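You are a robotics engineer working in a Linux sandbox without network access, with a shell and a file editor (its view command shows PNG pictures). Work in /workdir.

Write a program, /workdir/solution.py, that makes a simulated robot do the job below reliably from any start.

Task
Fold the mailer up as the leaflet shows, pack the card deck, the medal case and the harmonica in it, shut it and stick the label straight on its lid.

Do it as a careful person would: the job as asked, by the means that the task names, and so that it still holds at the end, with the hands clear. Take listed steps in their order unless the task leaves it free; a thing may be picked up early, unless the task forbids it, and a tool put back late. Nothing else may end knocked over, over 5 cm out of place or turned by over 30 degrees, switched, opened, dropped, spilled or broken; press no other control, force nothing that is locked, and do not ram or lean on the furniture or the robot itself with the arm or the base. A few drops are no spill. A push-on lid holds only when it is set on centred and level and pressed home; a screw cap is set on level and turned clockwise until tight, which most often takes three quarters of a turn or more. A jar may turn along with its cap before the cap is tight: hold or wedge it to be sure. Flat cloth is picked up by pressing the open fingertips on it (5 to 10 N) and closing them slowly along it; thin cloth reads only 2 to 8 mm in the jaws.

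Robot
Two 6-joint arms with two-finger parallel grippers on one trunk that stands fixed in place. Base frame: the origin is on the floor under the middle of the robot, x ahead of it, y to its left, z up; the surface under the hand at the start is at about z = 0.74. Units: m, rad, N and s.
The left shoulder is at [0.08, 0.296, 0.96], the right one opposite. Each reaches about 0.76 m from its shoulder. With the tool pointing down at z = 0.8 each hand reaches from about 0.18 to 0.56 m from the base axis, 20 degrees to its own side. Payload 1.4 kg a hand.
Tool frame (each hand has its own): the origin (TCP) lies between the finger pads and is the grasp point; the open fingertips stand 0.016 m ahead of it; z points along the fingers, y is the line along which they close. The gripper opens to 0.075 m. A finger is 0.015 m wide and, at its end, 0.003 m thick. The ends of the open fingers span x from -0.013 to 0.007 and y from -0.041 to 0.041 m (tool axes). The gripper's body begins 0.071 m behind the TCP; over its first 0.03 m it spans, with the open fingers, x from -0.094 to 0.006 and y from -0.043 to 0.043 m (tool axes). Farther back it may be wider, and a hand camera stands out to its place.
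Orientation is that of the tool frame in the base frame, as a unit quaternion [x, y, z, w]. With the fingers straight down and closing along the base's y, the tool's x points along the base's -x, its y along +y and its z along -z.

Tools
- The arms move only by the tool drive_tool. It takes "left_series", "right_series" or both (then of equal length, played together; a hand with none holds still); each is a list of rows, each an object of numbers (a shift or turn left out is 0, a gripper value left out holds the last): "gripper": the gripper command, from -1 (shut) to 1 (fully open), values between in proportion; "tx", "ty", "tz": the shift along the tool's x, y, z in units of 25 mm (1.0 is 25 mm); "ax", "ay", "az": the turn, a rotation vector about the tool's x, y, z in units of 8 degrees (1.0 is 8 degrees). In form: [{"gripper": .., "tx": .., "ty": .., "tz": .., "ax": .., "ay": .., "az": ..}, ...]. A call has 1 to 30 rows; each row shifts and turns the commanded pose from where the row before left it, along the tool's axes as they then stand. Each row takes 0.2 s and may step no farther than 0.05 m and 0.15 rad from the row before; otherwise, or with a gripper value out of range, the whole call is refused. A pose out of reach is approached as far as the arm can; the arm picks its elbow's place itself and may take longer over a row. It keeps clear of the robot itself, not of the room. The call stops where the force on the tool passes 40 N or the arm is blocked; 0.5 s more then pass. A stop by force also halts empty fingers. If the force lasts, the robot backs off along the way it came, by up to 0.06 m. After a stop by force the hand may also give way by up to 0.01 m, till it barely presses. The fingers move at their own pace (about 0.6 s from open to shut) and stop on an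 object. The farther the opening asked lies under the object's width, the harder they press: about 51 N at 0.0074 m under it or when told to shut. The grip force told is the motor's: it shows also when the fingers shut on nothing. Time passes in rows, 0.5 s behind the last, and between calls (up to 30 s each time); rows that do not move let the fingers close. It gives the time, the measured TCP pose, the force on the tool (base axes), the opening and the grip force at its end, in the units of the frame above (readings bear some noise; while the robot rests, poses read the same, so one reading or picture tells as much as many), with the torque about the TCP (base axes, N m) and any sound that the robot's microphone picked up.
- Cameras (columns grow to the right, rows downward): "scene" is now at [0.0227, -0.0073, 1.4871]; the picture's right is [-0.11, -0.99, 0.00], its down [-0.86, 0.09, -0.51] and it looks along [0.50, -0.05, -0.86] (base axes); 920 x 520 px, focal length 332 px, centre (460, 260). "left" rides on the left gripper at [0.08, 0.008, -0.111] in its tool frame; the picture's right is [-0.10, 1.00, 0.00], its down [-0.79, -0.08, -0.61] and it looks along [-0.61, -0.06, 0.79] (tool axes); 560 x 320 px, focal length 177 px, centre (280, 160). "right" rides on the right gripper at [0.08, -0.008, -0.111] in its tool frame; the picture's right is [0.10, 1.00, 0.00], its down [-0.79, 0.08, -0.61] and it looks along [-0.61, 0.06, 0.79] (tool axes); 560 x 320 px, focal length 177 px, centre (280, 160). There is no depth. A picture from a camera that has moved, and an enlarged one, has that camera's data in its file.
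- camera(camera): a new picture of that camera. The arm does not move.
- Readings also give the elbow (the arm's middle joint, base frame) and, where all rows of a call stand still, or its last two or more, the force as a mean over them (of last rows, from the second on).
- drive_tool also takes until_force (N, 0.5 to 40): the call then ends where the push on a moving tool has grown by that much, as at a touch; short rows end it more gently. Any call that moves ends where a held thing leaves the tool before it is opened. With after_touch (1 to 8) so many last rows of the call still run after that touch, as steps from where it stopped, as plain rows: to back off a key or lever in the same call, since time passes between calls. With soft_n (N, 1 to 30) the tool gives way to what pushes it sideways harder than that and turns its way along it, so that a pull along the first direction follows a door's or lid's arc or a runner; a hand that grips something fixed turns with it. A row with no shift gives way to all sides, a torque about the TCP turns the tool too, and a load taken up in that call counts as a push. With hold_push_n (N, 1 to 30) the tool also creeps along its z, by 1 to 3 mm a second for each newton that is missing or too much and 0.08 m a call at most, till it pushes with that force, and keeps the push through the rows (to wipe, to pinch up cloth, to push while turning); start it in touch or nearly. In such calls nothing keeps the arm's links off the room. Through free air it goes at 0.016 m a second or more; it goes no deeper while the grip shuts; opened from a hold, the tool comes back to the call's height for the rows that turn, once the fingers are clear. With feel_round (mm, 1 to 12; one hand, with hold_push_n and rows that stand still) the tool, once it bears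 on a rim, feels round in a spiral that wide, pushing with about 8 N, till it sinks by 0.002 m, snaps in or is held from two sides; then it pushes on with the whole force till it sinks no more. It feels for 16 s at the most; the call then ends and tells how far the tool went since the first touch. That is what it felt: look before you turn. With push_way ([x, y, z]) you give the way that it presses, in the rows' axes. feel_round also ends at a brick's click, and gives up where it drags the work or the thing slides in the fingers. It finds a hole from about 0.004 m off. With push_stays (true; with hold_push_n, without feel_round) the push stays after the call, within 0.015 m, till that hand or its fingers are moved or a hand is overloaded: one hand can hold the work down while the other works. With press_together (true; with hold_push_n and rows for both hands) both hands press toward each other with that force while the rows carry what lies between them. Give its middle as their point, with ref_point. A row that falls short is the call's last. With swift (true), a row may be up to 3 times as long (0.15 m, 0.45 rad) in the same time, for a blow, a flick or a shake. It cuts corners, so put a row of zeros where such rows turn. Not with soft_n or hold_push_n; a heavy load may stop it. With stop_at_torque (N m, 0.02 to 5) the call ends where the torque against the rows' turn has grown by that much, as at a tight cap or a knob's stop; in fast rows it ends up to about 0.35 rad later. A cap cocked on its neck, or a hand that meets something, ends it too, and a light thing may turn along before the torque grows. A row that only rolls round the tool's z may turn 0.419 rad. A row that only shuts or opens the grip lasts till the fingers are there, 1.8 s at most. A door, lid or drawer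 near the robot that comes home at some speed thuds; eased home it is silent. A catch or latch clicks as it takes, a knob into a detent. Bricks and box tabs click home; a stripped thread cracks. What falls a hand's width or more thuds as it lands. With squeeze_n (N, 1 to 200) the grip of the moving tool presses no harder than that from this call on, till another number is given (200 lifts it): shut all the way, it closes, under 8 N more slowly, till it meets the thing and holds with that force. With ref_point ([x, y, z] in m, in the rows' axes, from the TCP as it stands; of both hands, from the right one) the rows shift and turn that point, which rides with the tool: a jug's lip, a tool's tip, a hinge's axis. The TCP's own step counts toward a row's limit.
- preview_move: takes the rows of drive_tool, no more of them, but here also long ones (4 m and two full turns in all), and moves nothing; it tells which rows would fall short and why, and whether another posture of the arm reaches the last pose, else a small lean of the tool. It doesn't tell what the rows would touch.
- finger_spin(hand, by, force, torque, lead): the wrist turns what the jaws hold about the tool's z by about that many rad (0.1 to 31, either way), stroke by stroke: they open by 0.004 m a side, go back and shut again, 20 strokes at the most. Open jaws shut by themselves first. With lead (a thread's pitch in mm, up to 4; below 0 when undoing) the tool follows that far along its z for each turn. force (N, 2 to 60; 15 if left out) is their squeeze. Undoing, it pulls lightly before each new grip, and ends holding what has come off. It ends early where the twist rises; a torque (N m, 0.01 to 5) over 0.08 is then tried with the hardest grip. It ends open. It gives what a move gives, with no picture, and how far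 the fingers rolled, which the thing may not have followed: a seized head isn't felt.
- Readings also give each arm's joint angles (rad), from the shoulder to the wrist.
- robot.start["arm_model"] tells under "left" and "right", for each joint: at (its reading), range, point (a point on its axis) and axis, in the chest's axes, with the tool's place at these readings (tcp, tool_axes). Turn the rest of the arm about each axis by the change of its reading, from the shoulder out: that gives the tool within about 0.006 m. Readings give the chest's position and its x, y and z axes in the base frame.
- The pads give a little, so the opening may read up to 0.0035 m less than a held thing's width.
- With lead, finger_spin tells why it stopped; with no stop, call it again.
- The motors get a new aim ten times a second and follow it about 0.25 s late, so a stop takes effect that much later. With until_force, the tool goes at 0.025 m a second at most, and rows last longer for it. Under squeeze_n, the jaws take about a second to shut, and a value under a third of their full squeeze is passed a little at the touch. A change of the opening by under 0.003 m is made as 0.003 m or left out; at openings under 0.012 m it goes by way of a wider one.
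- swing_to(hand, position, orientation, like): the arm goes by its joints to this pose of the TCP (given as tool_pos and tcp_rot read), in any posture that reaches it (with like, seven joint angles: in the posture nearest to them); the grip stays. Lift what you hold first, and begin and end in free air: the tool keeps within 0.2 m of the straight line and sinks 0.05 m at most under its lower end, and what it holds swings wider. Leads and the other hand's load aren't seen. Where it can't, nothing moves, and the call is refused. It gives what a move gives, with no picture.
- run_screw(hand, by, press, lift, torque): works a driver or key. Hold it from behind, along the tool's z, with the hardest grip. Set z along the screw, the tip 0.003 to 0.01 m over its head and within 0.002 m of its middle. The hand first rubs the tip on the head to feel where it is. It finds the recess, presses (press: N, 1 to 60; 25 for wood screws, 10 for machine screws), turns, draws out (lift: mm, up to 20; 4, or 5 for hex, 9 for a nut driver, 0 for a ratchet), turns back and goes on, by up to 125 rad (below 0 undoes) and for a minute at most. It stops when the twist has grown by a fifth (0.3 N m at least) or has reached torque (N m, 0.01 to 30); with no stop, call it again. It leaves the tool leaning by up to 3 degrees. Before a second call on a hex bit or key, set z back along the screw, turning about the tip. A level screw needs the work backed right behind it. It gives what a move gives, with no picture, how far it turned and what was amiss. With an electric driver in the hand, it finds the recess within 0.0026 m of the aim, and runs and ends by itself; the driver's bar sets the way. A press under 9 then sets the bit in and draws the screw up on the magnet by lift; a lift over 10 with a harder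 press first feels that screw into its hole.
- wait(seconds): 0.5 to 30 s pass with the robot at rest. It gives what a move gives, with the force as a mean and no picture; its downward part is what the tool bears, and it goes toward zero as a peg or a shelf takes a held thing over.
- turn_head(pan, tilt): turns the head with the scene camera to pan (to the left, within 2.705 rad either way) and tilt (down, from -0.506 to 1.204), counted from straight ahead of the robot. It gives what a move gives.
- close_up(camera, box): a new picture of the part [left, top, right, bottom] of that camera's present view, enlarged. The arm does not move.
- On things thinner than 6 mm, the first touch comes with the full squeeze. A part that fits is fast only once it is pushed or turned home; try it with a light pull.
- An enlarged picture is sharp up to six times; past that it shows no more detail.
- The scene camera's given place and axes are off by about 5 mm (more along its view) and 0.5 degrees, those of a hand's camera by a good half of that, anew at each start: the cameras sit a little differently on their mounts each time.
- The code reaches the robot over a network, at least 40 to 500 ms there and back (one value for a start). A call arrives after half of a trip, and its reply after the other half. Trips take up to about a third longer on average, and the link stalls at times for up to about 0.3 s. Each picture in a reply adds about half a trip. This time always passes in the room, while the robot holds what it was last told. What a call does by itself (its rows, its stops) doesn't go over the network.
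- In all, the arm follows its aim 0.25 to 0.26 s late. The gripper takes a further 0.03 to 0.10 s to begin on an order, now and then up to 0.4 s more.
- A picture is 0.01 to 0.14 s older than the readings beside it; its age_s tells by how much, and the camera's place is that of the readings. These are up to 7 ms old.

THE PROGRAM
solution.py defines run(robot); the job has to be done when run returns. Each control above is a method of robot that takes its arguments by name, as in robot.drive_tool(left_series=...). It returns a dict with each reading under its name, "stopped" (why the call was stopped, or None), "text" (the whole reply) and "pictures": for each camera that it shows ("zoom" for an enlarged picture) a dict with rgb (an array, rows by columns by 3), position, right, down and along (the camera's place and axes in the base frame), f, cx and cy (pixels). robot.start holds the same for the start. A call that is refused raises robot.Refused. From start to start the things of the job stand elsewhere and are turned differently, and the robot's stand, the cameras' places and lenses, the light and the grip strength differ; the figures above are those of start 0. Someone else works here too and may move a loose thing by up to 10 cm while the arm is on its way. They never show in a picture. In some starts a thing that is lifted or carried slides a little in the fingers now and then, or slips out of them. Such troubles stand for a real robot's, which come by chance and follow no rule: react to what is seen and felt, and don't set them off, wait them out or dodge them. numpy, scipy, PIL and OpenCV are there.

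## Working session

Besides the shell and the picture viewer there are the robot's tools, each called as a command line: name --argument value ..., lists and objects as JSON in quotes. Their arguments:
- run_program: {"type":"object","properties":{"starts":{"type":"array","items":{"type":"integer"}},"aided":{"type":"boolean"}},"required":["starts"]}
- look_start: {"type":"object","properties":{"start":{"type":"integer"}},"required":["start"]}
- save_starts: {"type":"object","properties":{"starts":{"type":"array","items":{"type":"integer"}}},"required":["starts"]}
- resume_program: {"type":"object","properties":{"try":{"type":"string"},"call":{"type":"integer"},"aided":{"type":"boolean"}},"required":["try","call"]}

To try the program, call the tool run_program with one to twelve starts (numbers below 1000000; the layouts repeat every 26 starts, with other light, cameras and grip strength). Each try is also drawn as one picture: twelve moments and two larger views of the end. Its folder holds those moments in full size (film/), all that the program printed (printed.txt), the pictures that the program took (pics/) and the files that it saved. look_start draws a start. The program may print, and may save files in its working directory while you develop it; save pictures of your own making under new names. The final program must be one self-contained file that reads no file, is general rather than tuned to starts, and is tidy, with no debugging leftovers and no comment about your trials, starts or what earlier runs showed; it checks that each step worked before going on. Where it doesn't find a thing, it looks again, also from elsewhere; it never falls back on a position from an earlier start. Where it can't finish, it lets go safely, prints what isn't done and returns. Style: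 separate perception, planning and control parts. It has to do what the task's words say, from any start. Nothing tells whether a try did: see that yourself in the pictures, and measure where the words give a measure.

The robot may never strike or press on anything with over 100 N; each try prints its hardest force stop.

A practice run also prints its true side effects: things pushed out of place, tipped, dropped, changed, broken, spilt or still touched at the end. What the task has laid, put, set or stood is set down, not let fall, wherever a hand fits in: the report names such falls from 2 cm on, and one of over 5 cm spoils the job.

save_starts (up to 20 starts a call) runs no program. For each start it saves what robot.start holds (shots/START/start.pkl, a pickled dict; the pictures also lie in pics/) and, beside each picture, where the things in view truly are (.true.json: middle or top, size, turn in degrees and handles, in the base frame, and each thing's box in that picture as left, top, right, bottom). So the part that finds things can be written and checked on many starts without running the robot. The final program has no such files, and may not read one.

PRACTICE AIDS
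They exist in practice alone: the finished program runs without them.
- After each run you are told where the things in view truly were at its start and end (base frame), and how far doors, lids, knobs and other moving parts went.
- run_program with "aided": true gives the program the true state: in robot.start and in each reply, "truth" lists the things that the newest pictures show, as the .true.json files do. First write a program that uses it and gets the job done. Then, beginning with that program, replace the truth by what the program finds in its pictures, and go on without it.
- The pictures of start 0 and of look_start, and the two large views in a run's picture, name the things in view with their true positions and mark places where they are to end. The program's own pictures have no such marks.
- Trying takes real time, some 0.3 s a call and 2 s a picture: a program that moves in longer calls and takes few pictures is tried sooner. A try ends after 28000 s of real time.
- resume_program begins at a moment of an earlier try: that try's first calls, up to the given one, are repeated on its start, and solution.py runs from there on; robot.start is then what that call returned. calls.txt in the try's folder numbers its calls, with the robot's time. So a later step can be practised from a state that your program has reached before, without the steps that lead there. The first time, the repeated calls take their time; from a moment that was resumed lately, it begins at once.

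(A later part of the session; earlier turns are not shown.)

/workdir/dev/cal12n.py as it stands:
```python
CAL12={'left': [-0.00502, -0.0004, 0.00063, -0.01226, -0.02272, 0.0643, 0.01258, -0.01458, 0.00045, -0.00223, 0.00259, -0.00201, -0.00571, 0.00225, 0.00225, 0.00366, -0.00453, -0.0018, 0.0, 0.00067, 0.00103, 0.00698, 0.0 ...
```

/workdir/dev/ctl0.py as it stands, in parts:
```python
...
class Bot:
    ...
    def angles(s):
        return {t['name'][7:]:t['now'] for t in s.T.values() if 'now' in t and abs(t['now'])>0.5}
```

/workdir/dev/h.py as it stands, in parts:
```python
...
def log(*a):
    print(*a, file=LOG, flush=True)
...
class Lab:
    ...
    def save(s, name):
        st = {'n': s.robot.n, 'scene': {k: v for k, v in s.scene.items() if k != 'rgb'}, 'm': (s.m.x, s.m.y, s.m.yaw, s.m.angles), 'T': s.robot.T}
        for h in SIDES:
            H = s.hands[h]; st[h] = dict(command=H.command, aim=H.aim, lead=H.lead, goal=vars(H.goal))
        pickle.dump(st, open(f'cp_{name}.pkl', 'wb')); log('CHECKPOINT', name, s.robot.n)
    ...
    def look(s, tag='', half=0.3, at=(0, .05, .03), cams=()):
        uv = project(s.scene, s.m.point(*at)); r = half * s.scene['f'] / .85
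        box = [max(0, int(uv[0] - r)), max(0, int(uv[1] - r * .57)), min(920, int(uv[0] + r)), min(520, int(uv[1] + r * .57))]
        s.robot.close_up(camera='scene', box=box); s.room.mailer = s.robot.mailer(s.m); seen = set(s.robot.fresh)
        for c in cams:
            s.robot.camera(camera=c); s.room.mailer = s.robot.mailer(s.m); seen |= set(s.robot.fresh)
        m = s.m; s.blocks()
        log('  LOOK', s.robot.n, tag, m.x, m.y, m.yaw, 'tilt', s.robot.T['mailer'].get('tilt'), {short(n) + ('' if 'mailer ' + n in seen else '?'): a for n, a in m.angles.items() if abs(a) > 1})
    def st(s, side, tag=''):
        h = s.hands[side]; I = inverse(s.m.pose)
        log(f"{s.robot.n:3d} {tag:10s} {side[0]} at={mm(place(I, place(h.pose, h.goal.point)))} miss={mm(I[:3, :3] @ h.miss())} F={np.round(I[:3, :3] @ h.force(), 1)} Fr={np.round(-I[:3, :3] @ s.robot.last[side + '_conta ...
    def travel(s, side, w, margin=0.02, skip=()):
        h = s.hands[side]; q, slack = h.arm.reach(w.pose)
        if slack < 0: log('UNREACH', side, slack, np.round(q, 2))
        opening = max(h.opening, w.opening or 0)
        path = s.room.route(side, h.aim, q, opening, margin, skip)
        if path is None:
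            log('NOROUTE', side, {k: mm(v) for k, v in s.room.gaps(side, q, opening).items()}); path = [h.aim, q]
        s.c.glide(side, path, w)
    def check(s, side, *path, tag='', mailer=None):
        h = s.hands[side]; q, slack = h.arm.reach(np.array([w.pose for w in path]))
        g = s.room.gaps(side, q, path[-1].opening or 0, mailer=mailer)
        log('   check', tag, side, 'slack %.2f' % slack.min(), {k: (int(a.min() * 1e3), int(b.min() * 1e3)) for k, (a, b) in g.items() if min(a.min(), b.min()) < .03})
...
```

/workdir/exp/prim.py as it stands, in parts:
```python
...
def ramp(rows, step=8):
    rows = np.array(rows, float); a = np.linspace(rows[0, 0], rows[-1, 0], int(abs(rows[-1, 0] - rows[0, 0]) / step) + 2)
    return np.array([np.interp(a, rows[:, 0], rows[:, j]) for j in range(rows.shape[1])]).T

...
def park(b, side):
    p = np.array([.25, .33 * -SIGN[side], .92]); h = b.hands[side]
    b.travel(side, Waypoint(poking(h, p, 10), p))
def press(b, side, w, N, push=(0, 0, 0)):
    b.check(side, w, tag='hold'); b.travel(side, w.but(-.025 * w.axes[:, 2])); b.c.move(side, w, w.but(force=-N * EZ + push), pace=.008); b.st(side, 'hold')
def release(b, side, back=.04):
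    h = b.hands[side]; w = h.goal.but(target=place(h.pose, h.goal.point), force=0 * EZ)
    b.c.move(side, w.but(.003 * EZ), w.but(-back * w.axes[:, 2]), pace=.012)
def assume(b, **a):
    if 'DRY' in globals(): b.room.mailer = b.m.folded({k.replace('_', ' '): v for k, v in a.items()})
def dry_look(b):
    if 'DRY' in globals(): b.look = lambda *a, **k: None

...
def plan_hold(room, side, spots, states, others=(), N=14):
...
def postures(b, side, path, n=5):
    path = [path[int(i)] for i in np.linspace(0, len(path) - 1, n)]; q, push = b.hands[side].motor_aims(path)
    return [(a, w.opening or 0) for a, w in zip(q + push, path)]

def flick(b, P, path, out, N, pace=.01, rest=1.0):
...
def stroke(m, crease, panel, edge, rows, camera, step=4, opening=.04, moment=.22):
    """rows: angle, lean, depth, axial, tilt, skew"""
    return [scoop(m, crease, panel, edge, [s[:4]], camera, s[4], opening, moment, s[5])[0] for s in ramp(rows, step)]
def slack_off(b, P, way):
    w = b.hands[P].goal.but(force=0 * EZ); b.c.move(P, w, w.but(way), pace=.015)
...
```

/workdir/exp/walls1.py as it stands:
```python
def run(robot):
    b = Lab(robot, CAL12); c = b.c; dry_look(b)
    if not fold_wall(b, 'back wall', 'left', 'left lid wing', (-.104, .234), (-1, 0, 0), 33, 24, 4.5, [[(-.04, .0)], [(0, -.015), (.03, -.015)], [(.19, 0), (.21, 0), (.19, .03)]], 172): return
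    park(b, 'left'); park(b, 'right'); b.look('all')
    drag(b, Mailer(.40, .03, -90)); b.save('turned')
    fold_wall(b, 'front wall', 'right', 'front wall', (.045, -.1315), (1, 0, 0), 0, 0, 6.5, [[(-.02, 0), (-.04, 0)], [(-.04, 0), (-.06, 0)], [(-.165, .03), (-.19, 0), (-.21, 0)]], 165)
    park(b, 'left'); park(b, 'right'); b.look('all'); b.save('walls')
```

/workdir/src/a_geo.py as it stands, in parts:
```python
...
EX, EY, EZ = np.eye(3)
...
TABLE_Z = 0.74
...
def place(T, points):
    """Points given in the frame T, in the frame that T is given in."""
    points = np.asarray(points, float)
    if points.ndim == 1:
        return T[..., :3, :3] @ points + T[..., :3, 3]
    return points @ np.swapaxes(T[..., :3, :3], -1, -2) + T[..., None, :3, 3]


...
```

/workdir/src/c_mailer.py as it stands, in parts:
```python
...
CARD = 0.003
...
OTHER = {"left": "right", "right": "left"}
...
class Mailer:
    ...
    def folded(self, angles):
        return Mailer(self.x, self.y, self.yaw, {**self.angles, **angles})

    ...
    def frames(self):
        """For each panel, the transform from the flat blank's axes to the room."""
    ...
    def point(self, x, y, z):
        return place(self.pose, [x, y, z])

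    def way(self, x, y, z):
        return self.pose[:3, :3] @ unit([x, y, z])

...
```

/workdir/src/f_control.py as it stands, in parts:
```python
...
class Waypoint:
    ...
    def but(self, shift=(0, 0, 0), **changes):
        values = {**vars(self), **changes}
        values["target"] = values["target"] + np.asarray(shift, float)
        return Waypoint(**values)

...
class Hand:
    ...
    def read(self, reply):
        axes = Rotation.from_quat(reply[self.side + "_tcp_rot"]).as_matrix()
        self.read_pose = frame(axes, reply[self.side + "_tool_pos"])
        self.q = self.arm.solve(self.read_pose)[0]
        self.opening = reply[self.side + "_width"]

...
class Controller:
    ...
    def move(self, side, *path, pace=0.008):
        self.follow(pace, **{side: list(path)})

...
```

```bash
cd /workdir && cat dev/h.py dev/mk dev/fake.py dev/lg dev/sheet.py dev/lib.py dev/cal12n.py
```

```text
# ---------------------------------------------------------------- dev harness
import pickle, base64, time, os
np.set_printoptions(suppress=True, linewidth=200)
LOG = open('log.txt', 'w')
def log(*a):
    print(*a, file=LOG, flush=True)
def mm(v): return np.round(np.asarray(v) * 1e3, 1)
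def short(n): return ''.join(w[0] for w in n.split()).upper() if n != 'lid' else 'LID'

class Spy:
    """Wraps the robot: counts calls, collects the truth."""
    def __init__(s, robot, n0=0):
        s._r = robot; s.start = robot.start; s.Refused = robot.Refused; s.n = n0; s.T = {}; s.fresh = {}; s.last = robot.start; s.seen = set()
        s.note(robot.start)
    def note(s, r):
        t = r.get('truth') or []
        if isinstance(t, dict): t = t.get('things', [])
        if t: s.fresh = {x['name']: x for x in t}; s.T.update(s.fresh)
        for l in r.get('text', '').split('\n'):
            if l.strip() and not l.startswith(('time', 'left_', 'right_', 'chest', 'head pan', 'left joints allow', 'right joints allow', 'taken')) and 'of its own' not in l and l[:40] not in s.seen:
                log('   TEXT', s.n, l[:300])
                if 'pic' in l: s.seen.add(l[:40])
        if r.get('stopped'): log('   STOP', s.n, r['stopped'])
    def __getattr__(s, name):
        f = getattr(s._r, name)
        def call(**k):
            r = f(**k); s.n += 1; s.note(r)
            if 'left_tool_pos' in r: s.last = r
            return r
        return call
    def mailer(s, old=None):
        m = s.T['mailer']; a = dict(old.angles) if old else dict.fromkeys(CREASES, 0.0)
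        for n in CREASES:
            if 'mailer ' + n in s.fresh: a[n] = s.fresh['mailer ' + n]['now']
        yaw = m['yaw']
        return Mailer(m['centre'][0], m['centre'][1], yaw, a)

def project(p, P):
    P = np.asarray(P, float) - p['position']; z = P @ np.array(p['along'])
    return np.stack([p['cx'] + p['f'] * (P @ np.array(p['right'])) / z, p['cy'] + p['f'] * (P @ np.array(p['down'])) / z], -1)

class Lab:
    def __init__(s, robot, cal=None):
        if 'arm_model' not in robot.start: robot.start['arm_model'] = ARM_MODEL
        s.robot = Spy(robot); s.c = Controller(s.robot); s.hands = s.c.hands; s.room = Room(s.hands)
        s.scene = robot.start['pictures'].get('scene')
        for h in SIDES:
            if cal: s.hands[h].arm.errors = np.array(cal[h]); s.hands[h].adopt_reading()
        if 'STATE' in globals():
            st = pickle.loads(base64.b64decode(STATE)); s.robot.n = st['n']; s.scene = st['scene']; s.room.mailer = Mailer(*st['m']); s.robot.T = st['T']
            for h in SIDES:
                d = st[h]; d['goal'] = Waypoint(**d['goal']); vars(s.hands[h]).update(d)
        else: s.room.mailer = s.robot.mailer()
        s.blocks()
    def blocks(s):
        T = s.robot.T
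        if 'label' in T and 'feeder' not in s.room.blocks:
            a = np.radians(T['label']['yaw']); s.room.blocks['feeder'] = Block(np.array([*T['label']['centre'][:2], .7775]) + .02 * np.array([-np.sin(a), np.cos(a), 0]), T['label']['yaw'], (.12, .155, .075))
        for n in ('card deck', 'medal case', 'harmonica'):
            if n in T: s.room.blocks[n] = Block(T[n]['centre'], T[n]['yaw'], T[n]['size'])
    def save(s, name):
        st = {'n': s.robot.n, 'scene': {k: v for k, v in s.scene.items() if k != 'rgb'}, 'm': (s.m.x, s.m.y, s.m.yaw, s.m.angles), 'T': s.robot.T}
        for h in SIDES:
            H = s.hands[h]; st[h] = dict(command=H.command, aim=H.aim, lead=H.lead, goal=vars(H.goal))
        pickle.dump(st, open(f'cp_{name}.pkl', 'wb')); log('CHECKPOINT', name, s.robot.n)
    @property
    def m(s): return s.room.mailer
    def look(s, tag='', half=0.3, at=(0, .05, .03), cams=()):
        uv = project(s.scene, s.m.point(*at)); r = half * s.scene['f'] / .85
        box = [max(0, int(uv[0] - r)), max(0, int(uv[1] - r * .57)), min(920, int(uv[0] + r)), min(520, int(uv[1] + r * .57))]
        s.robot.close_up(camera='scene', box=box); s.room.mailer = s.robot.mailer(s.m); seen = set(s.robot.fresh)
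        for c in cams:
            s.robot.camera(camera=c); s.room.mailer = s.robot.mailer(s.m); seen |= set(s.robot.fresh)
        m = s.m; s.blocks()
        log('  LOOK', s.robot.n, tag, m.x, m.y, m.yaw, 'tilt', s.robot.T['mailer'].get('tilt'), {short(n) + ('' if 'mailer ' + n in seen else '?'): a for n, a in m.angles.items() if abs(a) > 1})
    def st(s, side, tag=''):
        h = s.hands[side]; I = inverse(s.m.pose)
        log(f"{s.robot.n:3d} {tag:10s} {side[0]} at={mm(place(I, place(h.pose, h.goal.point)))} miss={mm(I[:3, :3] @ h.miss())} F={np.round(I[:3, :3] @ h.force(), 1)} Fr={np.round(-I[:3, :3] @ s.robot.last[side + '_contact_force'], 1)} w={h.opening * 1e3:.1f}")
    def travel(s, side, w, margin=0.02, skip=()):
        h = s.hands[side]; q, slack = h.arm.reach(w.pose)
        if slack < 0: log('UNREACH', side, slack, np.round(q, 2))
        opening = max(h.opening, w.opening or 0)
        path = s.room.route(side, h.aim, q, opening, margin, skip)
        if path is None:
            log('NOROUTE', side, {k: mm(v) for k, v in s.room.gaps(side, q, opening).items()}); path = [h.aim, q]
        s.c.glide(side, path, w)
    def check(s, side, *path, tag='', mailer=None):
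        h = s.hands[side]; q, slack = h.arm.reach(np.array([w.pose for w in path]))
        g = s.room.gaps(side, q, path[-1].opening or 0, mailer=mailer)
        log('   check', tag, side, 'slack %.2f' % slack.min(), {k: (int(a.min() * 1e3), int(b.min() * 1e3)) for k, (a, b) in g.items() if min(a.min(), b.min()) < .03})
    def radial(s, side, p, lean=15, roll=0):
        out = unit((p - s.hands[side].arm.base) * [1, 1, 0]); z = leaning(out, lean)
        return aimed(z, turned(EZ, roll) @ -out)

#!/usr/bin/env python3
# usage: dev/mk exp [start] [run:checkpoint] -> solution.py, then a dry run
import sys,glob,base64,os,pickle
os.chdir('/workdir');sys.path.insert(0,'dev');import u
a=sys.argv[1:];S=a[1] if len(a)>1 else '12'
src=''.join(open(f).read() for f in sorted(glob.glob('src/*.py'))+['dev/cal12n.py','dev/h.py'])
if len(a)>2:
    r,c=a[2].split(':');f=glob.glob('runs/%03d_*/cp_%s.pkl'%(int(r),c))[0];b=open(f,'rb').read()
    src+='\nSTATE=%r\nARM_MODEL=%r\n'%(base64.b64encode(b).decode(),u.start(abs(int(S))%26)['arm_model']);print('resume',os.path.dirname(f),'call',pickle.loads(b)['n'])
for e in a[0].split('+'): src+='\n'+open(f'exp/{e}.py').read()
open('solution.py','w').write(src);os.system('python3 dev/fake.py '+S)
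"""Dry run of solution.py on an ideal robot (no physics)."""
import sys,os,pickle,json,numpy as np
sys.path.insert(0,'/workdir/dev');import u
from scipy.spatial.transform import Rotation as Ro
S=int(sys.argv[1])
if S<0: sys.exit()
class R:
    class Refused(Exception): pass
    def __init__(s):
        s.start=u.start(S);s.start['truth']=list(u.truth(S).values());s.r={k:v for k,v in s.start.items() if k not in('truth','pictures')};s.rows=0
    def drive_tool(s,**k):
        for h in('left','right'):
            for w in k.get(h+'_series') or []:
                A=Ro.from_quat(s.r[h+'_tcp_rot']);t=np.array([w.get(a,0) for a in('tx','ty','tz')])*.025;v=np.radians([w.get(a,0)*8 for a in('ax','ay','az')])
                assert np.linalg.norm(t)<=.05 and np.linalg.norm(v)<=.15
                s.r[h+'_tool_pos']=list(s.r[h+'_tool_pos']+A.apply(t));s.r[h+'_tcp_rot']=list((A*Ro.from_rotvec(v)).as_quat());s.rows+=1
                if 'gripper' in w: s.r[h+'_width']=(w['gripper']+1)/2*.075
        return dict(s.r)
    def __getattr__(s,n): return lambda **k:dict(s.r,pictures=s.start['pictures'])
os.makedirs('/tmp/dry',exist_ok=True);os.chdir('/tmp/dry')
g={'DRY':True};exec(compile(open('/workdir/solution.py').read(),'/workdir/solution.py','exec'),g);r=R()
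if 'STATE' in g:
    import base64;st=pickle.loads(base64.b64decode(g['STATE']))
    for h in('left','right'):
        for d in(r.r,r.start): d[h+'_tool_pos']=list(st[h]['command'][:3,3]);d[h+'_tcp_rot']=list(Ro.from_matrix(st[h]['command'][:3,:3]).as_quat())
g['run'](r)
L=[l for l in open('log.txt') if any(w in l for w in('check','UNREACH','NOROUTE','DRY'))];print(''.join(L[:60]),'rows',r.rows)
#!/bin/bash
d=$(ls -d /workdir/runs/* | tail -1); [ -n "$1" ] && d=$(ls -d /workdir/runs/$(printf %03d $1)_*); echo $d; grep -v '^   check' $d/log.txt
import sys,glob,cv2,numpy as np,os
def last(): return sorted(glob.glob('/workdir/runs/*'))[-1]
if __name__=='__main__':
    a=sys.argv[1:];run=last() if a[0]=='-' else glob.glob('/workdir/runs/%03d_*'%int(a[0]))[0]
    pat=a[1];cols=int(a[2]) if len(a)>2 else 3
    f=sorted(sum([glob.glob(f'{run}/pics/*{p}*.png') for p in pat.split(',')],[]));f=[x for x in f if not os.path.basename(x).startswith('000')] or f
    if len(a)>3: f=eval('f['+a[3]+']') if ':' in a[3] else [f[int(i)] for i in a[3].split(',')]
    w=(int(a[4]) if len(a)>4 else 1680)//cols;h=int(w*.568);ims=[]
    for x in f:
        im=cv2.resize(cv2.imread(x),(w,h),interpolation=cv2.INTER_AREA);im=(255*(im/255.)**.8).astype(np.uint8);cv2.putText(im,os.path.basename(x)[:-4],(4,16),0,.5,(0,255,255),1);ims.append(im)
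    while len(ims)%cols: ims.append(ims[0]*0)
    cv2.imwrite('/workdir/dev/t.png',np.vstack([np.hstack(ims[i:i+cols]) for i in range(0,len(ims),cols)]));print(run,len(f))
import glob,pickle,sys
sys.path.insert(0,'/workdir/dev')
import u
def load(*names):
    g={}
    exec(''.join(open(f).read() for f in sorted(glob.glob('/workdir/src/*.py')) if not names or f.split('/')[-1][0] in names),g)
    return g
CAL12={'left': [-0.00502, -0.0004, 0.00063, -0.01226, -0.02272, 0.0643, 0.01258, -0.01458, 0.00045, -0.00223, 0.00259, -0.00201, -0.00571, 0.00225, 0.00225, 0.00366, -0.00453, -0.0018, 0.0, 0.00067, 0.00103, 0.00698, 0.00292, 1e-05], 'right': [-0.01413, 0.02237, -0.02175, -0.0573, -0.03018, -0.0041, -0.00303, -0.01863, 0.00125, -0.01281, -0.0009, 0.0002, -0.00416, -0.00158, 0.00254, -0.00032, 0.00088, 0.0005, 0.0, -0.00024, 0.00333, 0.0051, 0.00095, -6e-05]}
```

```bash
cd /workdir && cat exp/prim.py exp/flick2.py exp/walls0.py exp/walls1.py exp/front1.py
```

```text
YIELD = 1.2
def scoop(m, crease, panel, edge, steps, camera, tilt=0, opening=.04, moment=.22, skew=0):
    """steps: (angle, lean, depth, axial force)"""
    path = []; P = PANELS[crease]; inward = -(m.frames()[P.parent][:3, :3] @ P.outward)
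    for angle, lean, depth, axial in steps:
        F = m.folded({crease: angle}).frames(); T = F[panel]; R = F[crease][:3, :3]
        corner = place(T, [*edge, -CARD / 2]); along, normal = R @ P.outward, R @ EZ
        lever = (corner - place(F[crease], P.hinge)) @ along
        z = leaning(inward, lean); A = turned(normal, skew) @ aimed(z, camera) @ turned(EY, -tilt)
        tip = corner + z * depth if lean + angle < 90 else corner - along * depth
        path.append(Waypoint(A, tip, fingertip(A, -inward, opening) + EX * .005 * np.clip(tilt / 10, -1, 1), opening, normal * moment * min(1, angle / 14) / lever - along * axial))
    return path
def ramp(rows, step=8):
    rows = np.array(rows, float); a = np.linspace(rows[0, 0], rows[-1, 0], int(abs(rows[-1, 0] - rows[0, 0]) / step) + 2)
    return np.array([np.interp(a, rows[:, 0], rows[:, j]) for j in range(rows.shape[1])]).T

def poking(hand, points, lean=20):
    out = unit((points - hand.arm.base) * [1, 1, 0])
    return aimed(leaning(out, lean), -out)

def plan_drag(room, m, goal, edge_x=.2):
    turn = wrap(goal.yaw - m.yaw); n = int(max(abs(turn) / 5, np.hypot(goal.x - m.x, goal.y - m.y) / .02)) + 1
    stages = [m.moved(m.x + (goal.x - m.x) * t, m.y + (goal.y - m.y) * t, m.yaw + turn * t) for t in np.linspace(0, 1, n + 1)]
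    grid = np.array([(x, y, 0) for x in np.arange(-.225, .23, .045) for y in np.arange(-.12, .31, .04)])
    F = m.frames(); flat = [k for k in PANELS if F[k][2, 2] > .998 and F[k][2, 3] < TABLE_Z + .02]
    spots = grid[np.min([PANELS[k].outside(grid) for k in flat], 0) < -.014]
    tracks = np.stack([place(s.pose, spots) for s in stages], 1)
    lasts, wrists = {}, {}
    for side, hand in room.hands.items():
        A = poking(hand, tracks); q, slack = hand.arm.reach(frame(A, tracks - A @ TIP).reshape(-1, 4, 4))
        q = q.reshape(len(spots), -1, 6); ok = (slack.reshape(len(spots), -1) > .3) & (tracks[..., 0] > edge_x + .015)
        for k, s in enumerate(stages):
            live = ok[:, :k + 1].all(1)
            if live.any():
                g = room.gaps(side, q[live, k], 0, mailer=s, skip=flat + ['arm']); g.pop('table')
                ok[live, k] = np.min([np.minimum(*p) for p in g.values()], 0) > .015
        lasts[side] = np.cumprod(ok, 1).sum(1) - 1; wrists[side] = q
    pairs = [(min(lasts['left'][i], lasts['right'][j]), np.linalg.norm(spots[i] - spots[j]), i, j) for i in range(len(spots)) for j in range(len(spots))]
    for last, span, i, j in sorted((p for p in pairs if p[0] > 0 and p[1] > .28), key=lambda p: (-p[0], -p[1])):
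        if all(np.minimum(*room.gaps('left', wrists['left'][i, k], 0, skip=['mailer'], other=(wrists['right'][j, k], 0))['arm']) > .035 for k in (0, last // 2, last)):
            return {'left': tracks[i, :last + 1], 'right': tracks[j, :last + 1]}, last == n

def drag(b, goal, N=8, mu=.55):
    for attempt in range(6):
        m = b.m
        if np.hypot(m.x - goal.x, m.y - goal.y) < .015 and abs(wrap(m.yaw - goal.yaw)) < 6: return
        tracks, whole = plan_drag(b.room, m, goal)
        log('   check drag', whole, {s: (np.round(t[0], 2), np.round(t[-1], 2)) for s, t in tracks.items()})
        W = {s: [Waypoint(poking(b.hands[s], p), p, opening=0, force=-N * EZ + mu * N * d) for p, d in zip(t, unit(np.r_[[[0, 0, 0]], np.diff(t, axis=0)]))] for s, t in tracks.items()}
        for s in SIDES: b.travel(s, W[s][0].but(.025 * EZ, force=0 * EZ))
        b.c.follow(.008, **{s: [W[s][0].but(force=0 * EZ), W[s][0]] for s in SIDES})
        for s in SIDES: b.st(s, 'down')
        b.c.follow(.012, **W)
        for s in SIDES: b.st(s, 'dragged')
        b.c.follow(.008, **{s: [W[s][-1].but(force=-N * EZ), W[s][-1].but(force=0 * EZ), W[s][-1].but(.04 * EZ, force=0 * EZ)] for s in SIDES})
        b.look('drag')
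        if 'DRY' in globals(): b.room.mailer = m.moved(goal.x, goal.y, goal.yaw); return

def park(b, side):
    p = np.array([.25, .33 * -SIGN[side], .92]); h = b.hands[side]
    b.travel(side, Waypoint(poking(h, p, 10), p))
def press(b, side, w, N, push=(0, 0, 0)):
    b.check(side, w, tag='hold'); b.travel(side, w.but(-.025 * w.axes[:, 2])); b.c.move(side, w, w.but(force=-N * EZ + push), pace=.008); b.st(side, 'hold')
def release(b, side, back=.04):
    h = b.hands[side]; w = h.goal.but(target=place(h.pose, h.goal.point), force=0 * EZ)
    b.c.move(side, w.but(.003 * EZ), w.but(-back * w.axes[:, 2]), pace=.012)
def assume(b, **a):
    if 'DRY' in globals(): b.room.mailer = b.m.folded({k.replace('_', ' '): v for k, v in a.items()})
def dry_look(b):
    if 'DRY' in globals(): b.look = lambda *a, **k: None

def flat_panels(m): 
    F = m.frames(); return [k for k in PANELS if F[k][2, 2] > .998 and F[k][2, 3] < TABLE_Z + .02]
def plan_hold(room, side, spots, states, others=(), N=14):
    arm = room.hands[side].arm
    A = np.array([aimed(leaning(turned(EZ, d) @ EX, l), turned(EZ, d + r) @ EX) for l in (10, 22, 34, 46) for d in range(0, 360, 20) for r in range(0, 360, 45)])
    A, P = np.tile(A, (len(spots), 1, 1)), np.repeat(spots, len(A), 0)
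    q, slack = arm.reach(frame(A, P - A @ TIP)); qc, sc = arm.reach(frame(A, P - A @ TIP - N / 430 * EZ))
    score = np.minimum(np.minimum(slack, sc) * .08, .035); keep = score > .015
    A, P, q, qc, score = A[keep], P[keep], q[keep], qc[keep], score[keep]
    def tighten(gaps):
        nonlocal A, P, q, qc, score
        for name, (f, r) in gaps.items(): score = np.minimum(score, r if name == 'table' else np.minimum(f + .012, r))
        keep = np.argsort(-score)[:max(40, len(score) // 2)]; A, P, q, qc, score = A[keep], P[keep], q[keep], qc[keep], score[keep]
    tighten(room.gaps(side, q, 0, skip=['mailer', 'arm']))
    g = room.gaps(side, qc, 0, skip=['mailer', 'arm']); tighten({k: g[k] for k in ('platform', 'trunk')})
    for s in states: tighten({'m': room.gaps(side, q, 0, mailer=s, skip=flat_panels(s) + ['arm'])['mailer']})
    for o in others:
        tighten({'a': room.gaps(side, q, 0, skip=['mailer'], other=o)['arm']}); tighten({'a': room.gaps(side, qc, 0, skip=['mailer'], other=o)['arm']})
    k = np.argmax(score - .006 * A[:, 2, 2] - .001 * abs(q[:, 5]))
    log('   check holdplan', side, len(A), 'score %.3f' % score[k], np.round(A[k][:, 2], 2), np.round(q[k], 2), mm(place(inverse(states[0].pose), P[k])))
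    return Waypoint(A[k], P[k], opening=0)
def postures(b, side, path, n=5):
    path = [path[int(i)] for i in np.linspace(0, len(path) - 1, n)]; q, push = b.hands[side].motor_aims(path)
    return [(a, w.opening or 0) for a, w in zip(q + push, path)]

def flick(b, P, path, out, N, pace=.01, rest=1.0):
    c = b.c; w = path[0].but(force=0 * EZ); h = b.hands[P]
    b.travel(P, w.but(out * .007 + .015 * EZ))
    c.move(P, w.but(out * .007), w.but(out * .007, force=-3 * EZ), pace=.006); b.st(P, 'down')
    dz = -h.miss()[2] * EZ; w = w.but(dz)
    c.move(P, w.but(out * .007, force=-rest * EZ), w.but(force=-rest * EZ - out * 2), w.but(force=-rest * EZ - out * N), pace=.006); b.st(P, 'push')
    dz = dz - out * (h.miss() @ out)
    c.move(P, *[p.but(dz) for p in path[1:]], pace=pace); b.st(P, 'lift')
    return dz

def stroke(m, crease, panel, edge, rows, camera, step=4, opening=.04, moment=.22):
    """rows: angle, lean, depth, axial, tilt, skew"""
    return [scoop(m, crease, panel, edge, [s[:4]], camera, s[4], opening, moment, s[5])[0] for s in ramp(rows, step)]
def slack_off(b, P, way):
    w = b.hands[P].goal.but(force=0 * EZ); b.c.move(P, w, w.but(way), pace=.015)
def fold_wall(b, crease, P, panel, E, camera, tilt, skew, N, spots, top):
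    c = b.c; H = OTHER[P]; s = np.sign(E[1]); see = dict(half=.2, at=(0, .04 * s + .03, .06)); key = crease.replace(' ', '_')
    for attempt in range(5):
        m = b.m; a = m.angles[crease]; out = m.way(0, s, 0); cam = m.way(*camera)
        if a > 80: return True
        stage = 0 if a < 10 else 1 if a < 45 else 2
        rows = [[(0, 15, 0, N, tilt, skew), (20, 15, 0, N * .9, tilt, skew), (52, 15, 0, N * .8, tilt, skew)],
                [(a, 28, .016, 0, tilt, skew * .8), (60, 28, .018, 0, tilt, skew * .8), (112, 28, .018, 0, tilt * .8, 0)],
                [(a, 28, .018, 0, tilt, skew * .5), (100, 28, .018, 0, tilt * .8, 0), (138, 20, .018, 0, tilt * .5, 0), (top, 15, .018, 0, tilt * .2, 0)]][stage]
        path = stroke(m, crease, panel, E, rows, cam, (2.5, 5, 5)[stage]); last = rows[-1][0]
        if stage: path = [w.but(force=w.force * min(1, .3 + k / 10)) for k, w in enumerate(path)]
        log('--- stage', crease, stage)
        hold = plan_hold(b.room, H, [m.point(*p, .0015) for p in spots[stage]], [m.folded({crease: x}) for x in np.linspace(last, a, 4)], postures(b, P, path), 20)
        press(b, H, hold, 20); b.check(P, *path)
        if stage == 0:
            flick(b, P, path, out, N); b.look(**see); slack_off(b, P, out * .06 + .02 * EZ)
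        else:
            w = path[0].but(force=0 * EZ); b.travel(P, w.but(out * .02)); c.move(P, w); b.st(P, 'under')
            c.move(P, *path, pace=.012); b.st(P, 'end'); b.look(**see); b.st(H)
            back = [w.but(force=0 * EZ) for w in path[::-1]][:int(len(path) * .75)]
            c.move(P, *back, back[-1].but(out * .03 + .03 * EZ), pace=.015)
        release(b, H); b.look('rest', **see); assume(b, **{key: (22, 57, 88)[stage]})
        b.save(crease[:4] + str(stage))
def run(robot):
    b = Lab(robot, CAL12); c = b.c; dry_look(b)
    m = b.m; P, H = 'left', 'right'; out = m.way(0, 1, 0); E = (-.104, .234)
    hold = plan_hold(b.room, H, [m.point(-.04, 0, .0015)], [m.folded({'back wall': 60})], postures(b, P, scoop(m, 'back wall', 'left lid wing', E, [(0, 15, 0, 6), (11, 15, 0, 6)], m.way(-1, 0, 0), 15), 2))
    press(b, H, hold, 20)
    for tilt, lean, N, side in ((33, 15, 4.5, 0), (33, 15, 5, .36)):
        log('---', tilt, lean, N, side); m = b.m.folded({k: 0 for k in CREASES})
        path = scoop(m, 'back wall', 'left lid wing', E, [(a, lean, 0, N) for a in range(0, 41, 2)], m.way(-1, 0, 0), tilt, skew=24)
        path = [w.but(force=w.force + m.way(1, 0, 0) * N * side) for w in path]
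        dz = flick(b, P, path[:6], out, N)
        for k in range(6, 21, 2):
            c.move(P, path[k].but(dz), pace=.008); b.st(P, 'lift %d' % (2 * k))
            if b.hands[P].miss() @ out > .012: break
            b.robot.close_up(camera=P, box=[210, 90, 350, 170]); log('     ', {short(n): b.robot.fresh['mailer ' + n]['now'] for n in ('back wall', 'lid', 'left lid wing', 'tuck flap') if 'mailer ' + n in b.robot.fresh})
        slack_off(b, P, out * .05); b.look(half=.12, at=(-.03, .2, 0))
        if b.m.angles['back wall'] + b.m.angles['lid'] > 4: break
def run(robot):
    b = Lab(robot, CAL12); c = b.c; dry_look(b)
    if not fold_wall(b, 'back wall', 'left', 'left lid wing', (-.104, .234), (-1, 0, 0), 33, 24, 4.5, [[(-.04, .0)], [(0, -.015), (.03, -.015)], [(.19, 0), (.21, 0), (.19, .03)]], 172): return
    park(b, 'left'); park(b, 'right'); b.look('all')
    drag(b, Mailer(.40, .03, -90)); b.save('turned')
def run(robot):
    b = Lab(robot, CAL12); c = b.c; dry_look(b)
    if not fold_wall(b, 'back wall', 'left', 'left lid wing', (-.104, .234), (-1, 0, 0), 33, 24, 4.5, [[(-.04, .0)], [(0, -.015), (.03, -.015)], [(.19, 0), (.21, 0), (.19, .03)]], 172): return
    park(b, 'left'); park(b, 'right'); b.look('all')
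    drag(b, Mailer(.40, .03, -90)); b.save('turned')
    fold_wall(b, 'front wall', 'right', 'front wall', (.045, -.1315), (1, 0, 0), 0, 0, 6.5, [[(-.02, 0), (-.04, 0)], [(-.04, 0), (-.06, 0)], [(-.165, .03), (-.19, 0), (-.21, 0)]], 165)
    park(b, 'left'); park(b, 'right'); b.look('all'); b.save('walls')
def run(robot):
    b = Lab(robot, CAL12); c = b.c; m = b.m
    # holder: left on the base, leaning right and toward the front
    hold = Waypoint(aimed(leaning(m.way(1, -.2, 0), 25), m.way(-1, -1, 0)), m.point(.02, .035, .0015), opening=0)
    P = 'right'
    def lifter(lean, x=.045):
        A = aimed(leaning(m.way(0, 1, 0), lean), m.way(1, 0, 0))
        return Waypoint(A, m.point(x, -.1315, -.0015), fingertip(A, m.way(0, -1, 0), .03), .03)
    w = lifter(15)
    b.travel(P, w.but(m.way(0, -1, 0) * .012 + .03 * EZ)); b.st(P, 'above')
    b.check('left', hold); b.travel('left', hold.but(.02 * EZ)); b.st('left', 'above')
    c.move('left', hold, hold.but(force=-22 * EZ + m.way(0, -1, 0) * 3), pace=.005); b.st('left', 'hold')
    for lean, N, pace, top in ((15, 8, .003, .012), (15, 8, .012, .012), (15, 5, .012, .012), (0, 8, .012, .012), (15, 8, .012, .03)):
        log('--- lean', lean, 'N', N, 'pace', pace)
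        m = b.m; w = lifter(lean); out = m.way(0, -1, 0); b.check(P, w)
        c.move(P, w.but(out * .008 + .015 * EZ), w.but(out * .008), w.but(out * .008, force=-2 * EZ), pace=.005); b.st(P, 'down')
        c.move(P, w.but(force=-1.5 * EZ), w.but(force=-1.5 * EZ - out * N), pace=.005); b.st(P, 'push')
        c.move(P, w.but(top * EZ - out * top ** 2 / .145, force=2 * EZ - out * N), pace=pace); b.st(P, 'lift'); b.st('left', 'hold')
        b.look(half=.15, at=(0, -.08, 0), cams=[P])
        c.move(P, w.but(top * EZ + out * .02)); b.look(half=.15, at=(0, -.08, 0))
```

View /workdir/start0/pics/000_scene.png

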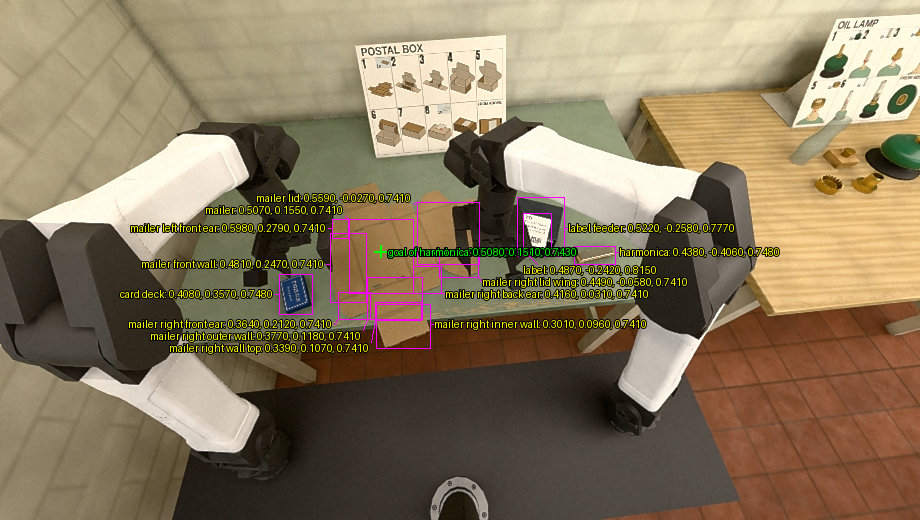

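```bash
cd /workdir && python3 - <<'E'
s=open('exp/prim.py').read()
i=s.index('def fold_wall')
s=s[:i]+'''def edge_height(m, panel, E): return place(m.frames()[panel], [*E, -CARD / 2])[2] - TABLE_Z
def fold_wall(b, crease, P, panel, E, camera, tilt, skew, N, spots, top, side=0, flick_to=34):
    c = b.c; H = OTHER[P]; s = np.sign(E[1]); see = dict(half=.2, at=(0, .04 * s + .03, .06)); key = crease.replace(' ', '_')
    for attempt in range(6):
        m = b.m; a = m.angles[crease]; out = m.way(0, s, 0); cam = m.way(*camera); h = edge_height(m, panel, E)
        if a > 80: return True
        stage = 0 if h < .009 else 1 if a < 45 else 2; d = min(.016, (h - .003) * 1.1)
        rows = [[(a, 15, 0, N, tilt, skew), (20, 15, 0, N, tilt, skew), (flick_to, 15, 0, N * .9, tilt, skew)],
                [(a, 26, d, N * .6, tilt, skew), (a + 15, 26, d, N * .5, tilt, skew), (60, 28, .018, 0, tilt, skew * .8), (112, 28, .018, 0, tilt * .8, 0)],
                [(a, 28, .018, 0, tilt, skew * .5), (100, 28, .018, 0, tilt * .8, 0), (138, 20, .018, 0, tilt * .5, 0), (top, 15, .018, 0, tilt * .2, 0)]][stage]
        path = stroke(m, crease, panel, E, rows, cam, (2.5, 5, 5)[stage]); last = rows[-1][0]
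        path = [w.but(force=w.force + m.way(1, 0, 0) * side * r[3]) for w, r in zip(path, ramp(rows, (2.5, 5, 5)[stage]))]
        if stage == 2: path = [w.but(force=w.force * min(1, .3 + k / 10)) for k, w in enumerate(path)]
        log('--- stage', crease, stage)
        hold = plan_hold(b.room, H, [m.point(*p, .0015) for p in spots[stage]], [m.folded({crease: x}) for x in np.linspace(last, a, 4)], postures(b, P, path), 20)
        press(b, H, hold, 20); b.check(P, *path)
        if stage == 0:
            flick(b, P, path, out, N); b.look(**see); slack_off(b, P, out * .06 + .02 * EZ)
        else:
            w = path[0].but(force=0 * EZ); b.travel(P, w.but(out * .025 + .003 * EZ)); c.move(P, w.but(out * .012), w); b.st(P, 'under')
            c.move(P, *path, pace=.012); b.st(P, 'end'); b.look(**see); b.st(H)
            back = [w.but(force=0 * EZ) for w in path[::-1]][:int(len(path) * .75)]
            c.move(P, *back, back[-1].but(out * .03 + .03 * EZ), pace=.015)
        release(b, H); b.look('rest', **see); assume(b, **{key: (12, 57, 88)[stage]})
        b.save(crease[:4] + str(stage))
'''
open('exp/prim.py','w').write(s)
open('exp/walls1.py','w').write('''def run(robot):
    b = Lab(robot, CAL12); c = b.c; dry_look(b)
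    if not fold_wall(b, 'back wall', 'left', 'left lid wing', (-.104, .234), (-1, 0, 0), 33, 24, 5, [[(-.04, .0)], [(0, -.015), (.03, -.015)], [(.19, 0), (.21, 0), (.19, .03)]], 172, .36): return
    fold_wall(b, 'front wall', 'right', 'front wall', (.045, -.1315), (1, 0, 0), 0, 0, 6.5, [[(-.02, 0), (-.04, 0)], [(-.04, 0), (-.06, 0)], [(-.165, .03), (-.19, 0), (-.21, 0)]], 165, 0, 45)
    park(b, 'left'); park(b, 'right'); b.look('all'); b.save('walls')
''')
E
dev/mk prim+walls1 12 21:dragged
```

```text
   check holdplan right 40 score 0.035 [ 0.09  0.15 -0.98] [-0.7   1.    1.22  0.81  1.67 -0.46] [-40.   -0.    1.5]
   check hold right slack 0.73 {'table': (2, 83), 'mailer': (0, 80)}
   check  left slack 0.93 {'table': (0, 51), 'mailer': (0, 72)}
   check holdplan right 40 score 0.035 [ 0.55  0.46 -0.69] [-0.45  0.72  2.31 -0.62  1.77 -1.41] [ 30.  -15.    1.5]
   check hold right slack 0.64 {'table': (1, 35), 'mailer': (-1, 32)}
   check  left slack 0.63 {'table': (21, 60), 'mailer': (-1, 56)}
   check holdplan right 40 score 0.031 [ 0.28  0.48 -0.83] [-0.16  1.06  1.2   0.52  2.05 -0.1 ] [190.   30.    1.5]
   check hold right slack 0.82 {'table': (0, 61), 'mailer': (-2, 58)}
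   check  left slack 0.66 {'table': (24, 103), 'platform': (63, 25), 'mailer': (0, 34)}
   check holdplan left 40 score -0.013 [ 0.68 -0.25 -0.69] [ 0.71  0.62  2.34 -0.59  1.84  1.17] [-20.    0.    1.5]
   check hold left slack 0.71 {'table': (0, 41), 'mailer': (-2, 2)}
   check  right slack 0.50 {'table': (0, 78), 'mailer': (0, 81)}
   check holdplan left 40 score -0.023 [ 0.28 -0.48 -0.83] [ 0.61  0.54  2.19 -0.14  1.34 -0.43] [-60.   -0.    1.5]
   check hold left slack 0.86 {'table': (0, 46), 'mailer': (-2, 0), 'arm': (27, 7)}
   check  right slack 0.50 {'table': (2, 72), 'mailer': (-2, 68), 'arm': (3, 13)}
   check holdplan left 40 score 0.035 [ 0.07 -0.37 -0.93] [0.21 0.44 2.47 0.1  1.22 1.09] [-190.     0.     1.5]
   check hold left slack 0.58 {'table': (1, 51), 'mailer': (-1, 37)}
   check  right slack 0.50 {'table': (16, 95), 'mailer': (-4, -3)}
 rows 740
resume runs/021_start12 call 14
```

```bash
cd /workdir && cat > exp/walls1.py <<'E'
def run(robot):
    b = Lab(robot, CAL12); c = b.c; dry_look(b)
    if not fold_wall(b, 'back wall', 'left', 'left lid wing', (-.104, .234), (-1, 0, 0), 33, 24, 5, [[(-.04, .0)], [(0, -.015), (.03, -.015)], [(.19, 0), (.21, 0), (.19, .03)]], 172, .36): return
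    park(b, 'left'); park(b, 'right'); b.look('all'); b.save('back')
E
dev/mk prim+walls1 -12 21:dragged
```

```text
resume runs/021_start12 call 14
```

resume_program --try "021_start12" --call 14 --aided true

```text
start 12: the program crashed; ended at 88 s after 22 calls; force stops 0; side effects: keepsake box is still touched; picture: runs/026_start12/film.png
truly, at the start (base frame, m): mailer middle [0.41, 0.033, 0.741], turned -87.0 degrees; card deck middle [0.47, 0.441, 0.748], turned -139.0 degrees; mailer inside top [0.414, 0.033, 0.743], turned -87.0 degrees; medal case middle [0.597, 0.334, 0.748], turned -174.0 degrees; harmonica middle [0.296, -0.266, 0.748], turned -151.0 degrees; label middle [0.524, -0.319, 0.815], turned -88.0 degrees; mailer left front ear middle [0.31, 0.15, 0.741], turned to -0.0 degrees (shut 90.0, open 0.0); mailer left wall top middle [0.402, 0.208, 0.741], turned to 0.0 degrees (shut 90.0, open 0.0); mailer left inner wall middle [0.4, 0.247, 0.741], turned to 0.0 degrees (shut 90.0, open 0.0); mailer left outer wall middle [0.403, 0.168, 0.741], turned to -0.0 degrees (shut 90.0, open 0.0); mailer right front ear middle [0.321, -0.093, 0.741], turned to -0.0 degrees (shut 90.0, open 0.0); mailer front wall middle [0.315, 0.029, 0.741], turned to -0.0 degrees (shut 90.0, open 0.0); mailer left back ear middle [0.498, 0.159, 0.741], turned to 0.0 degrees (shut 90.0, open 0.0); mailer right outer wall middle [0.416, -0.102, 0.741], turned to -0.0 degrees (shut 90.0, open 0.0); mailer right wall top middle [0.418, -0.142, 0.741], turned to 0.0 degrees (shut 90.0, open 0.0); mailer back wall middle [0.505, 0.037, 0.741], turned to -0.0 degrees (shut 90.0, open 0.0)
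truly, at the end (base frame, m): mailer middle [0.414, 0.003, 0.742], turned -51.0 degrees; card deck middle [0.47, 0.441, 0.748], turned -139.0 degrees; mailer inside top [0.417, 0.006, 0.743], turned -51.0 degrees; medal case middle [0.597, 0.334, 0.748], turned -174.0 degrees; harmonica middle [0.296, -0.266, 0.748], turned -151.0 degrees; label middle [0.524, -0.319, 0.815], turned -88.0 degrees; mailer front wall middle [0.34, -0.057, 0.742], turned to 0.0 degrees (shut 90.0, open 0.0); mailer back wall middle [0.488, 0.063, 0.745], turned to 5.7 degrees (shut 90.0, open 0.0); mailer left lid wing middle [0.489, 0.21, 0.754], turned to 0.7 degrees (shut 90.0, open 0.0); mailer right front ear middle [0.417, -0.151, 0.742], turned to 0.0 degrees (shut 90.0, open 0.0); mailer right outer wall middle [0.499, -0.102, 0.742], turned to 0.0 degrees (shut 90.0, open 0.0); mailer left front ear middle [0.264, 0.039, 0.742], turned to 0.0 degrees (shut 90.0, open 0.0); mailer left outer wall middle [0.329, 0.108, 0.742], turned to -0.0 degrees (shut 90.0, open 0.0); mailer tuck flap middle [0.631, 0.178, 0.762], turned to 0.4 degrees (shut 90.0, open 0.0); mailer lid middle [0.561, 0.122, 0.754], turned to -0.7 degrees (shut 90.0, open 0.0); mailer right back ear middle [0.563, -0.033, 0.745], turned to 0.0 degrees (shut 90.0, open 0.0)
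truly, parts that move: mailer left front ear turns from 90 (shut) to 0 (open) degrees: -0 at the start, -0 to -0 on the way, 0 at the end; mailer left wall top turns from 90 (shut) to 0 (open) degrees: 0 at the start, 0 to 0.1 on the way, 0.1 at the end; mailer left inner wall turns from 90 (shut) to 0 (open) degrees: 0 at the start, 0 to 0 on the way, 0 at the end; mailer left outer wall turns from 90 (shut) to 0 (open) degrees: -0 at the start, -0 to -0 on the way, -0 at the end; mailer right front ear turns from 90 (shut) to 0 (open) degrees: -0 at the start, -0 to -0 on the way, 0 at the end; mailer front wall turns from 90 (shut) to 0 (open) degrees: -0 at the start, -0 to -0 on the way, 0 at the end; mailer left back ear turns from 90 (shut) to 0 (open) degrees: 0 at the start, 0 to 0 on the way, 0 at the end; mailer right outer wall turns from 90 (shut) to 0 (open) degrees: -0 at the start, -0 to -0 on the way, 0 at the end
Traceback (most recent call last):
  File "solution.py", line 848, in run
    if not fold_wall(b, 'back wall', 'left', 'left lid wing', (-.104, .234), (-1, 0, 0), 33, 24, 5, [[(-.04, .0)], [(0, -.015), (.03, -.015)], [(.19, 0), (.21, 0), (.19, .03)]], 172, .36): return
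           ~~~~~~~~~^^^^^^^^^^^^^^^^^^^^^^^^^^^^^^^^^^^^^^^^^^^^^^^^^^^^^^^^^^^^^^^^^^^^^^^^^^^^^^^^^^^^^^^^^^^^^^^^^^^^^^^^^^^^^^^^^^^^^^^^^^^^^^^^^^^^^^^^^^^^^^^^^^^^^^^^^^^^^^^^^^^^^^^
  File "solution.py", line 835, in fold_wall
    press(b, H, hold, 20); b.check(P, *path)
    ~~~~~^^^^^^^^^^^^^^^^
  File "solution.py", line 771, in press
    b.check(side, w, tag='hold'); b.travel(side, w.but(-.025 * w.axes[:, 2])); b.c.move(side, w, w.but(force=-N * EZ + push), pace=.008); b.st(side, 'hold')
                                                                               ~~~~~~~~^^^^^^^^^^^^^^^^^^^^^^^^^^^^^^^^^^^^^^^^^^^^^^^^^
  File "solution.py", line 598, in move
    self.follow(pace, **{side: list(path)})
    ~~~~~~~~~~~^^^^^^^^^^^^^^^^^^^^^^^^^^^^
  File "solution.py", line 547, in follow
    self.play({side: (*self.hands[side].motor_aims(path), path) for side, path in fine.items()})
    ~~~~~~~~~^^^^^^^^^^^^^^^^^^^^^^^^^^^^^^^^^^^^^^^^^^^^^^^^^^^^^^^^^^^^^^^^^^^^^^^^^^^^^^^^^^^
  File "solution.py", line 583, in play
    raise Setback("a move was stopped: " + reply["stopped"])
<run_path>.Setback: a move was stopped: stopped in row 24 (right hand): the arm was blocked; the commanded pose is now the measured one
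```

```bash
cd /workdir && dev/lg && python3 dev/sheet.py - zoom 3 : 1380
```

```text
/workdir/runs/026_start12
--- stage back wall 0
 16 hold       r at=[-40.2  -0.7  -1.6] miss=[0.2 0.7 3.1] F=[ -0.5   0.2 -20.5] Fr=[ -0.8   1.2 -19.6] w=0.0
 18 down       l at=[-105.9  239.    -2. ] miss=[1.9 2.  0.5] F=[ 0.5  0.2 -3.9] Fr=[ 2.3  4.6 -6. ] w=39.8
 19 push       l at=[-104.1  231.3   -1.3] miss=[ 0.1  2.7 -0.7] F=[-0.1 -4.6 -1.2] Fr=[-1.1 -5.3 -1.3] w=40.3
 20 lift       l at=[-104.3  165.5   83.1] miss=[ 0.3 36.7 13.1] F=[-1.2 -0.4  1.3] Fr=[2.  1.8 0.8] w=40.1
  LOOK 21  0.413 0.002 -51.0 tilt 0 {'BW': 2.6}
  LOOK 24 rest 0.413 0.002 -51.0 tilt 3 {'BW': 2.6}
CHECKPOINT back0 24
--- stage back wall 0
 26 hold       r at=[-39.   -1.1  -1.6] miss=[-1.   1.1  3.1] F=[ -0.4   0.  -19.7] Fr=[  0.1  -0.8 -20.4] w=0.0
 28 down       l at=[-109.7  236.7   -1.4] miss=[5.7 4.2 8.2] F=[ 0.2 -0.  -2.2] Fr=[ 1.6  3.4 -4.4] w=39.8
 29 push       l at=[-106.9  228.4   -0.8] miss=[ 2.9  5.5 -0.6] F=[ 0.9 -4.  -2.5] Fr=[-0.9 -7.5 -0.3] w=40.3
 30 lift       l at=[-105.5  199.9   84.9] miss=[ 1.5 -0.7  3.8] F=[ 0.9 -5.2  0.1] Fr=[-0.3 -6.4 -0.4] w=40.3
  LOOK 31  0.413 0.002 -51.0 tilt 0 {'BW': 24.9, 'LID': 12.4, 'LLW': 6.2}
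  LOOK 34 rest 0.413 0.003 -51.0 tilt 6 {'BW': 6.0}
CHECKPOINT back0 34
--- stage back wall 1
   TEXT 36 stops so far: 1
   TEXT 36 stopped in row 24 (right hand): the arm was blocked; the commanded pose is now the measured one
   STOP 36 stopped in row 24 (right hand): the arm was blocked; the commanded pose is now the measured one
/workdir/runs/026_start12 5
```

View /workdir/dev/t.png

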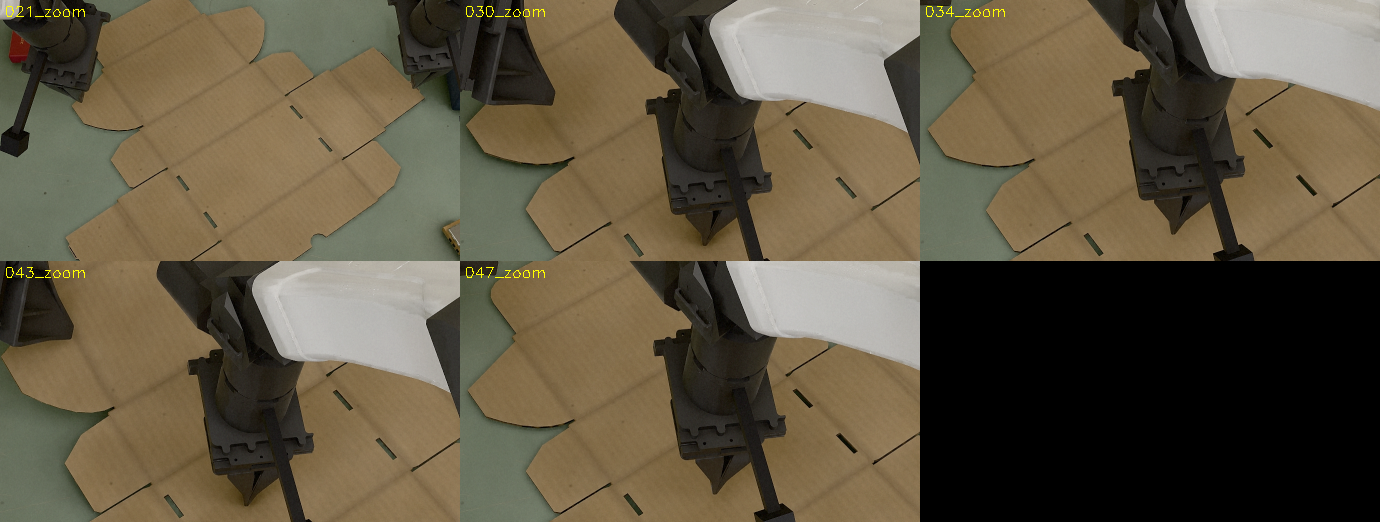

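```bash
cd /workdir && tail -4 runs/026*/calls.txt | cut -c1-400; ls runs/026*/film; grep -n check runs/026*/log.txt | tail -3
```

```text
33 77.5 s drive_tool
34 77.7 s close_up
35 82.1 s drive_tool
36 88.1 s drive_tool
00_35s.png
01_41s.png
02_48s.png
03_48s.png
04_54s.png
05_62s.png
06_68s.png
07_75s.png
08_82s.png
09_82s.png
10_88s.png
11_88s.png
16:   check  left slack 0.93 {'table': (8, 57), 'mailer': (0, 72)}
24:   check holdplan right 40 score 0.035 [ 0.55  0.46 -0.69] [-0.54  0.72  2.33 -0.64  1.71 -1.48] [  0.  -15.    1.5]
25:   check hold right slack 0.58 {'table': (1, 35), 'mailer': (-1, 32)}
```

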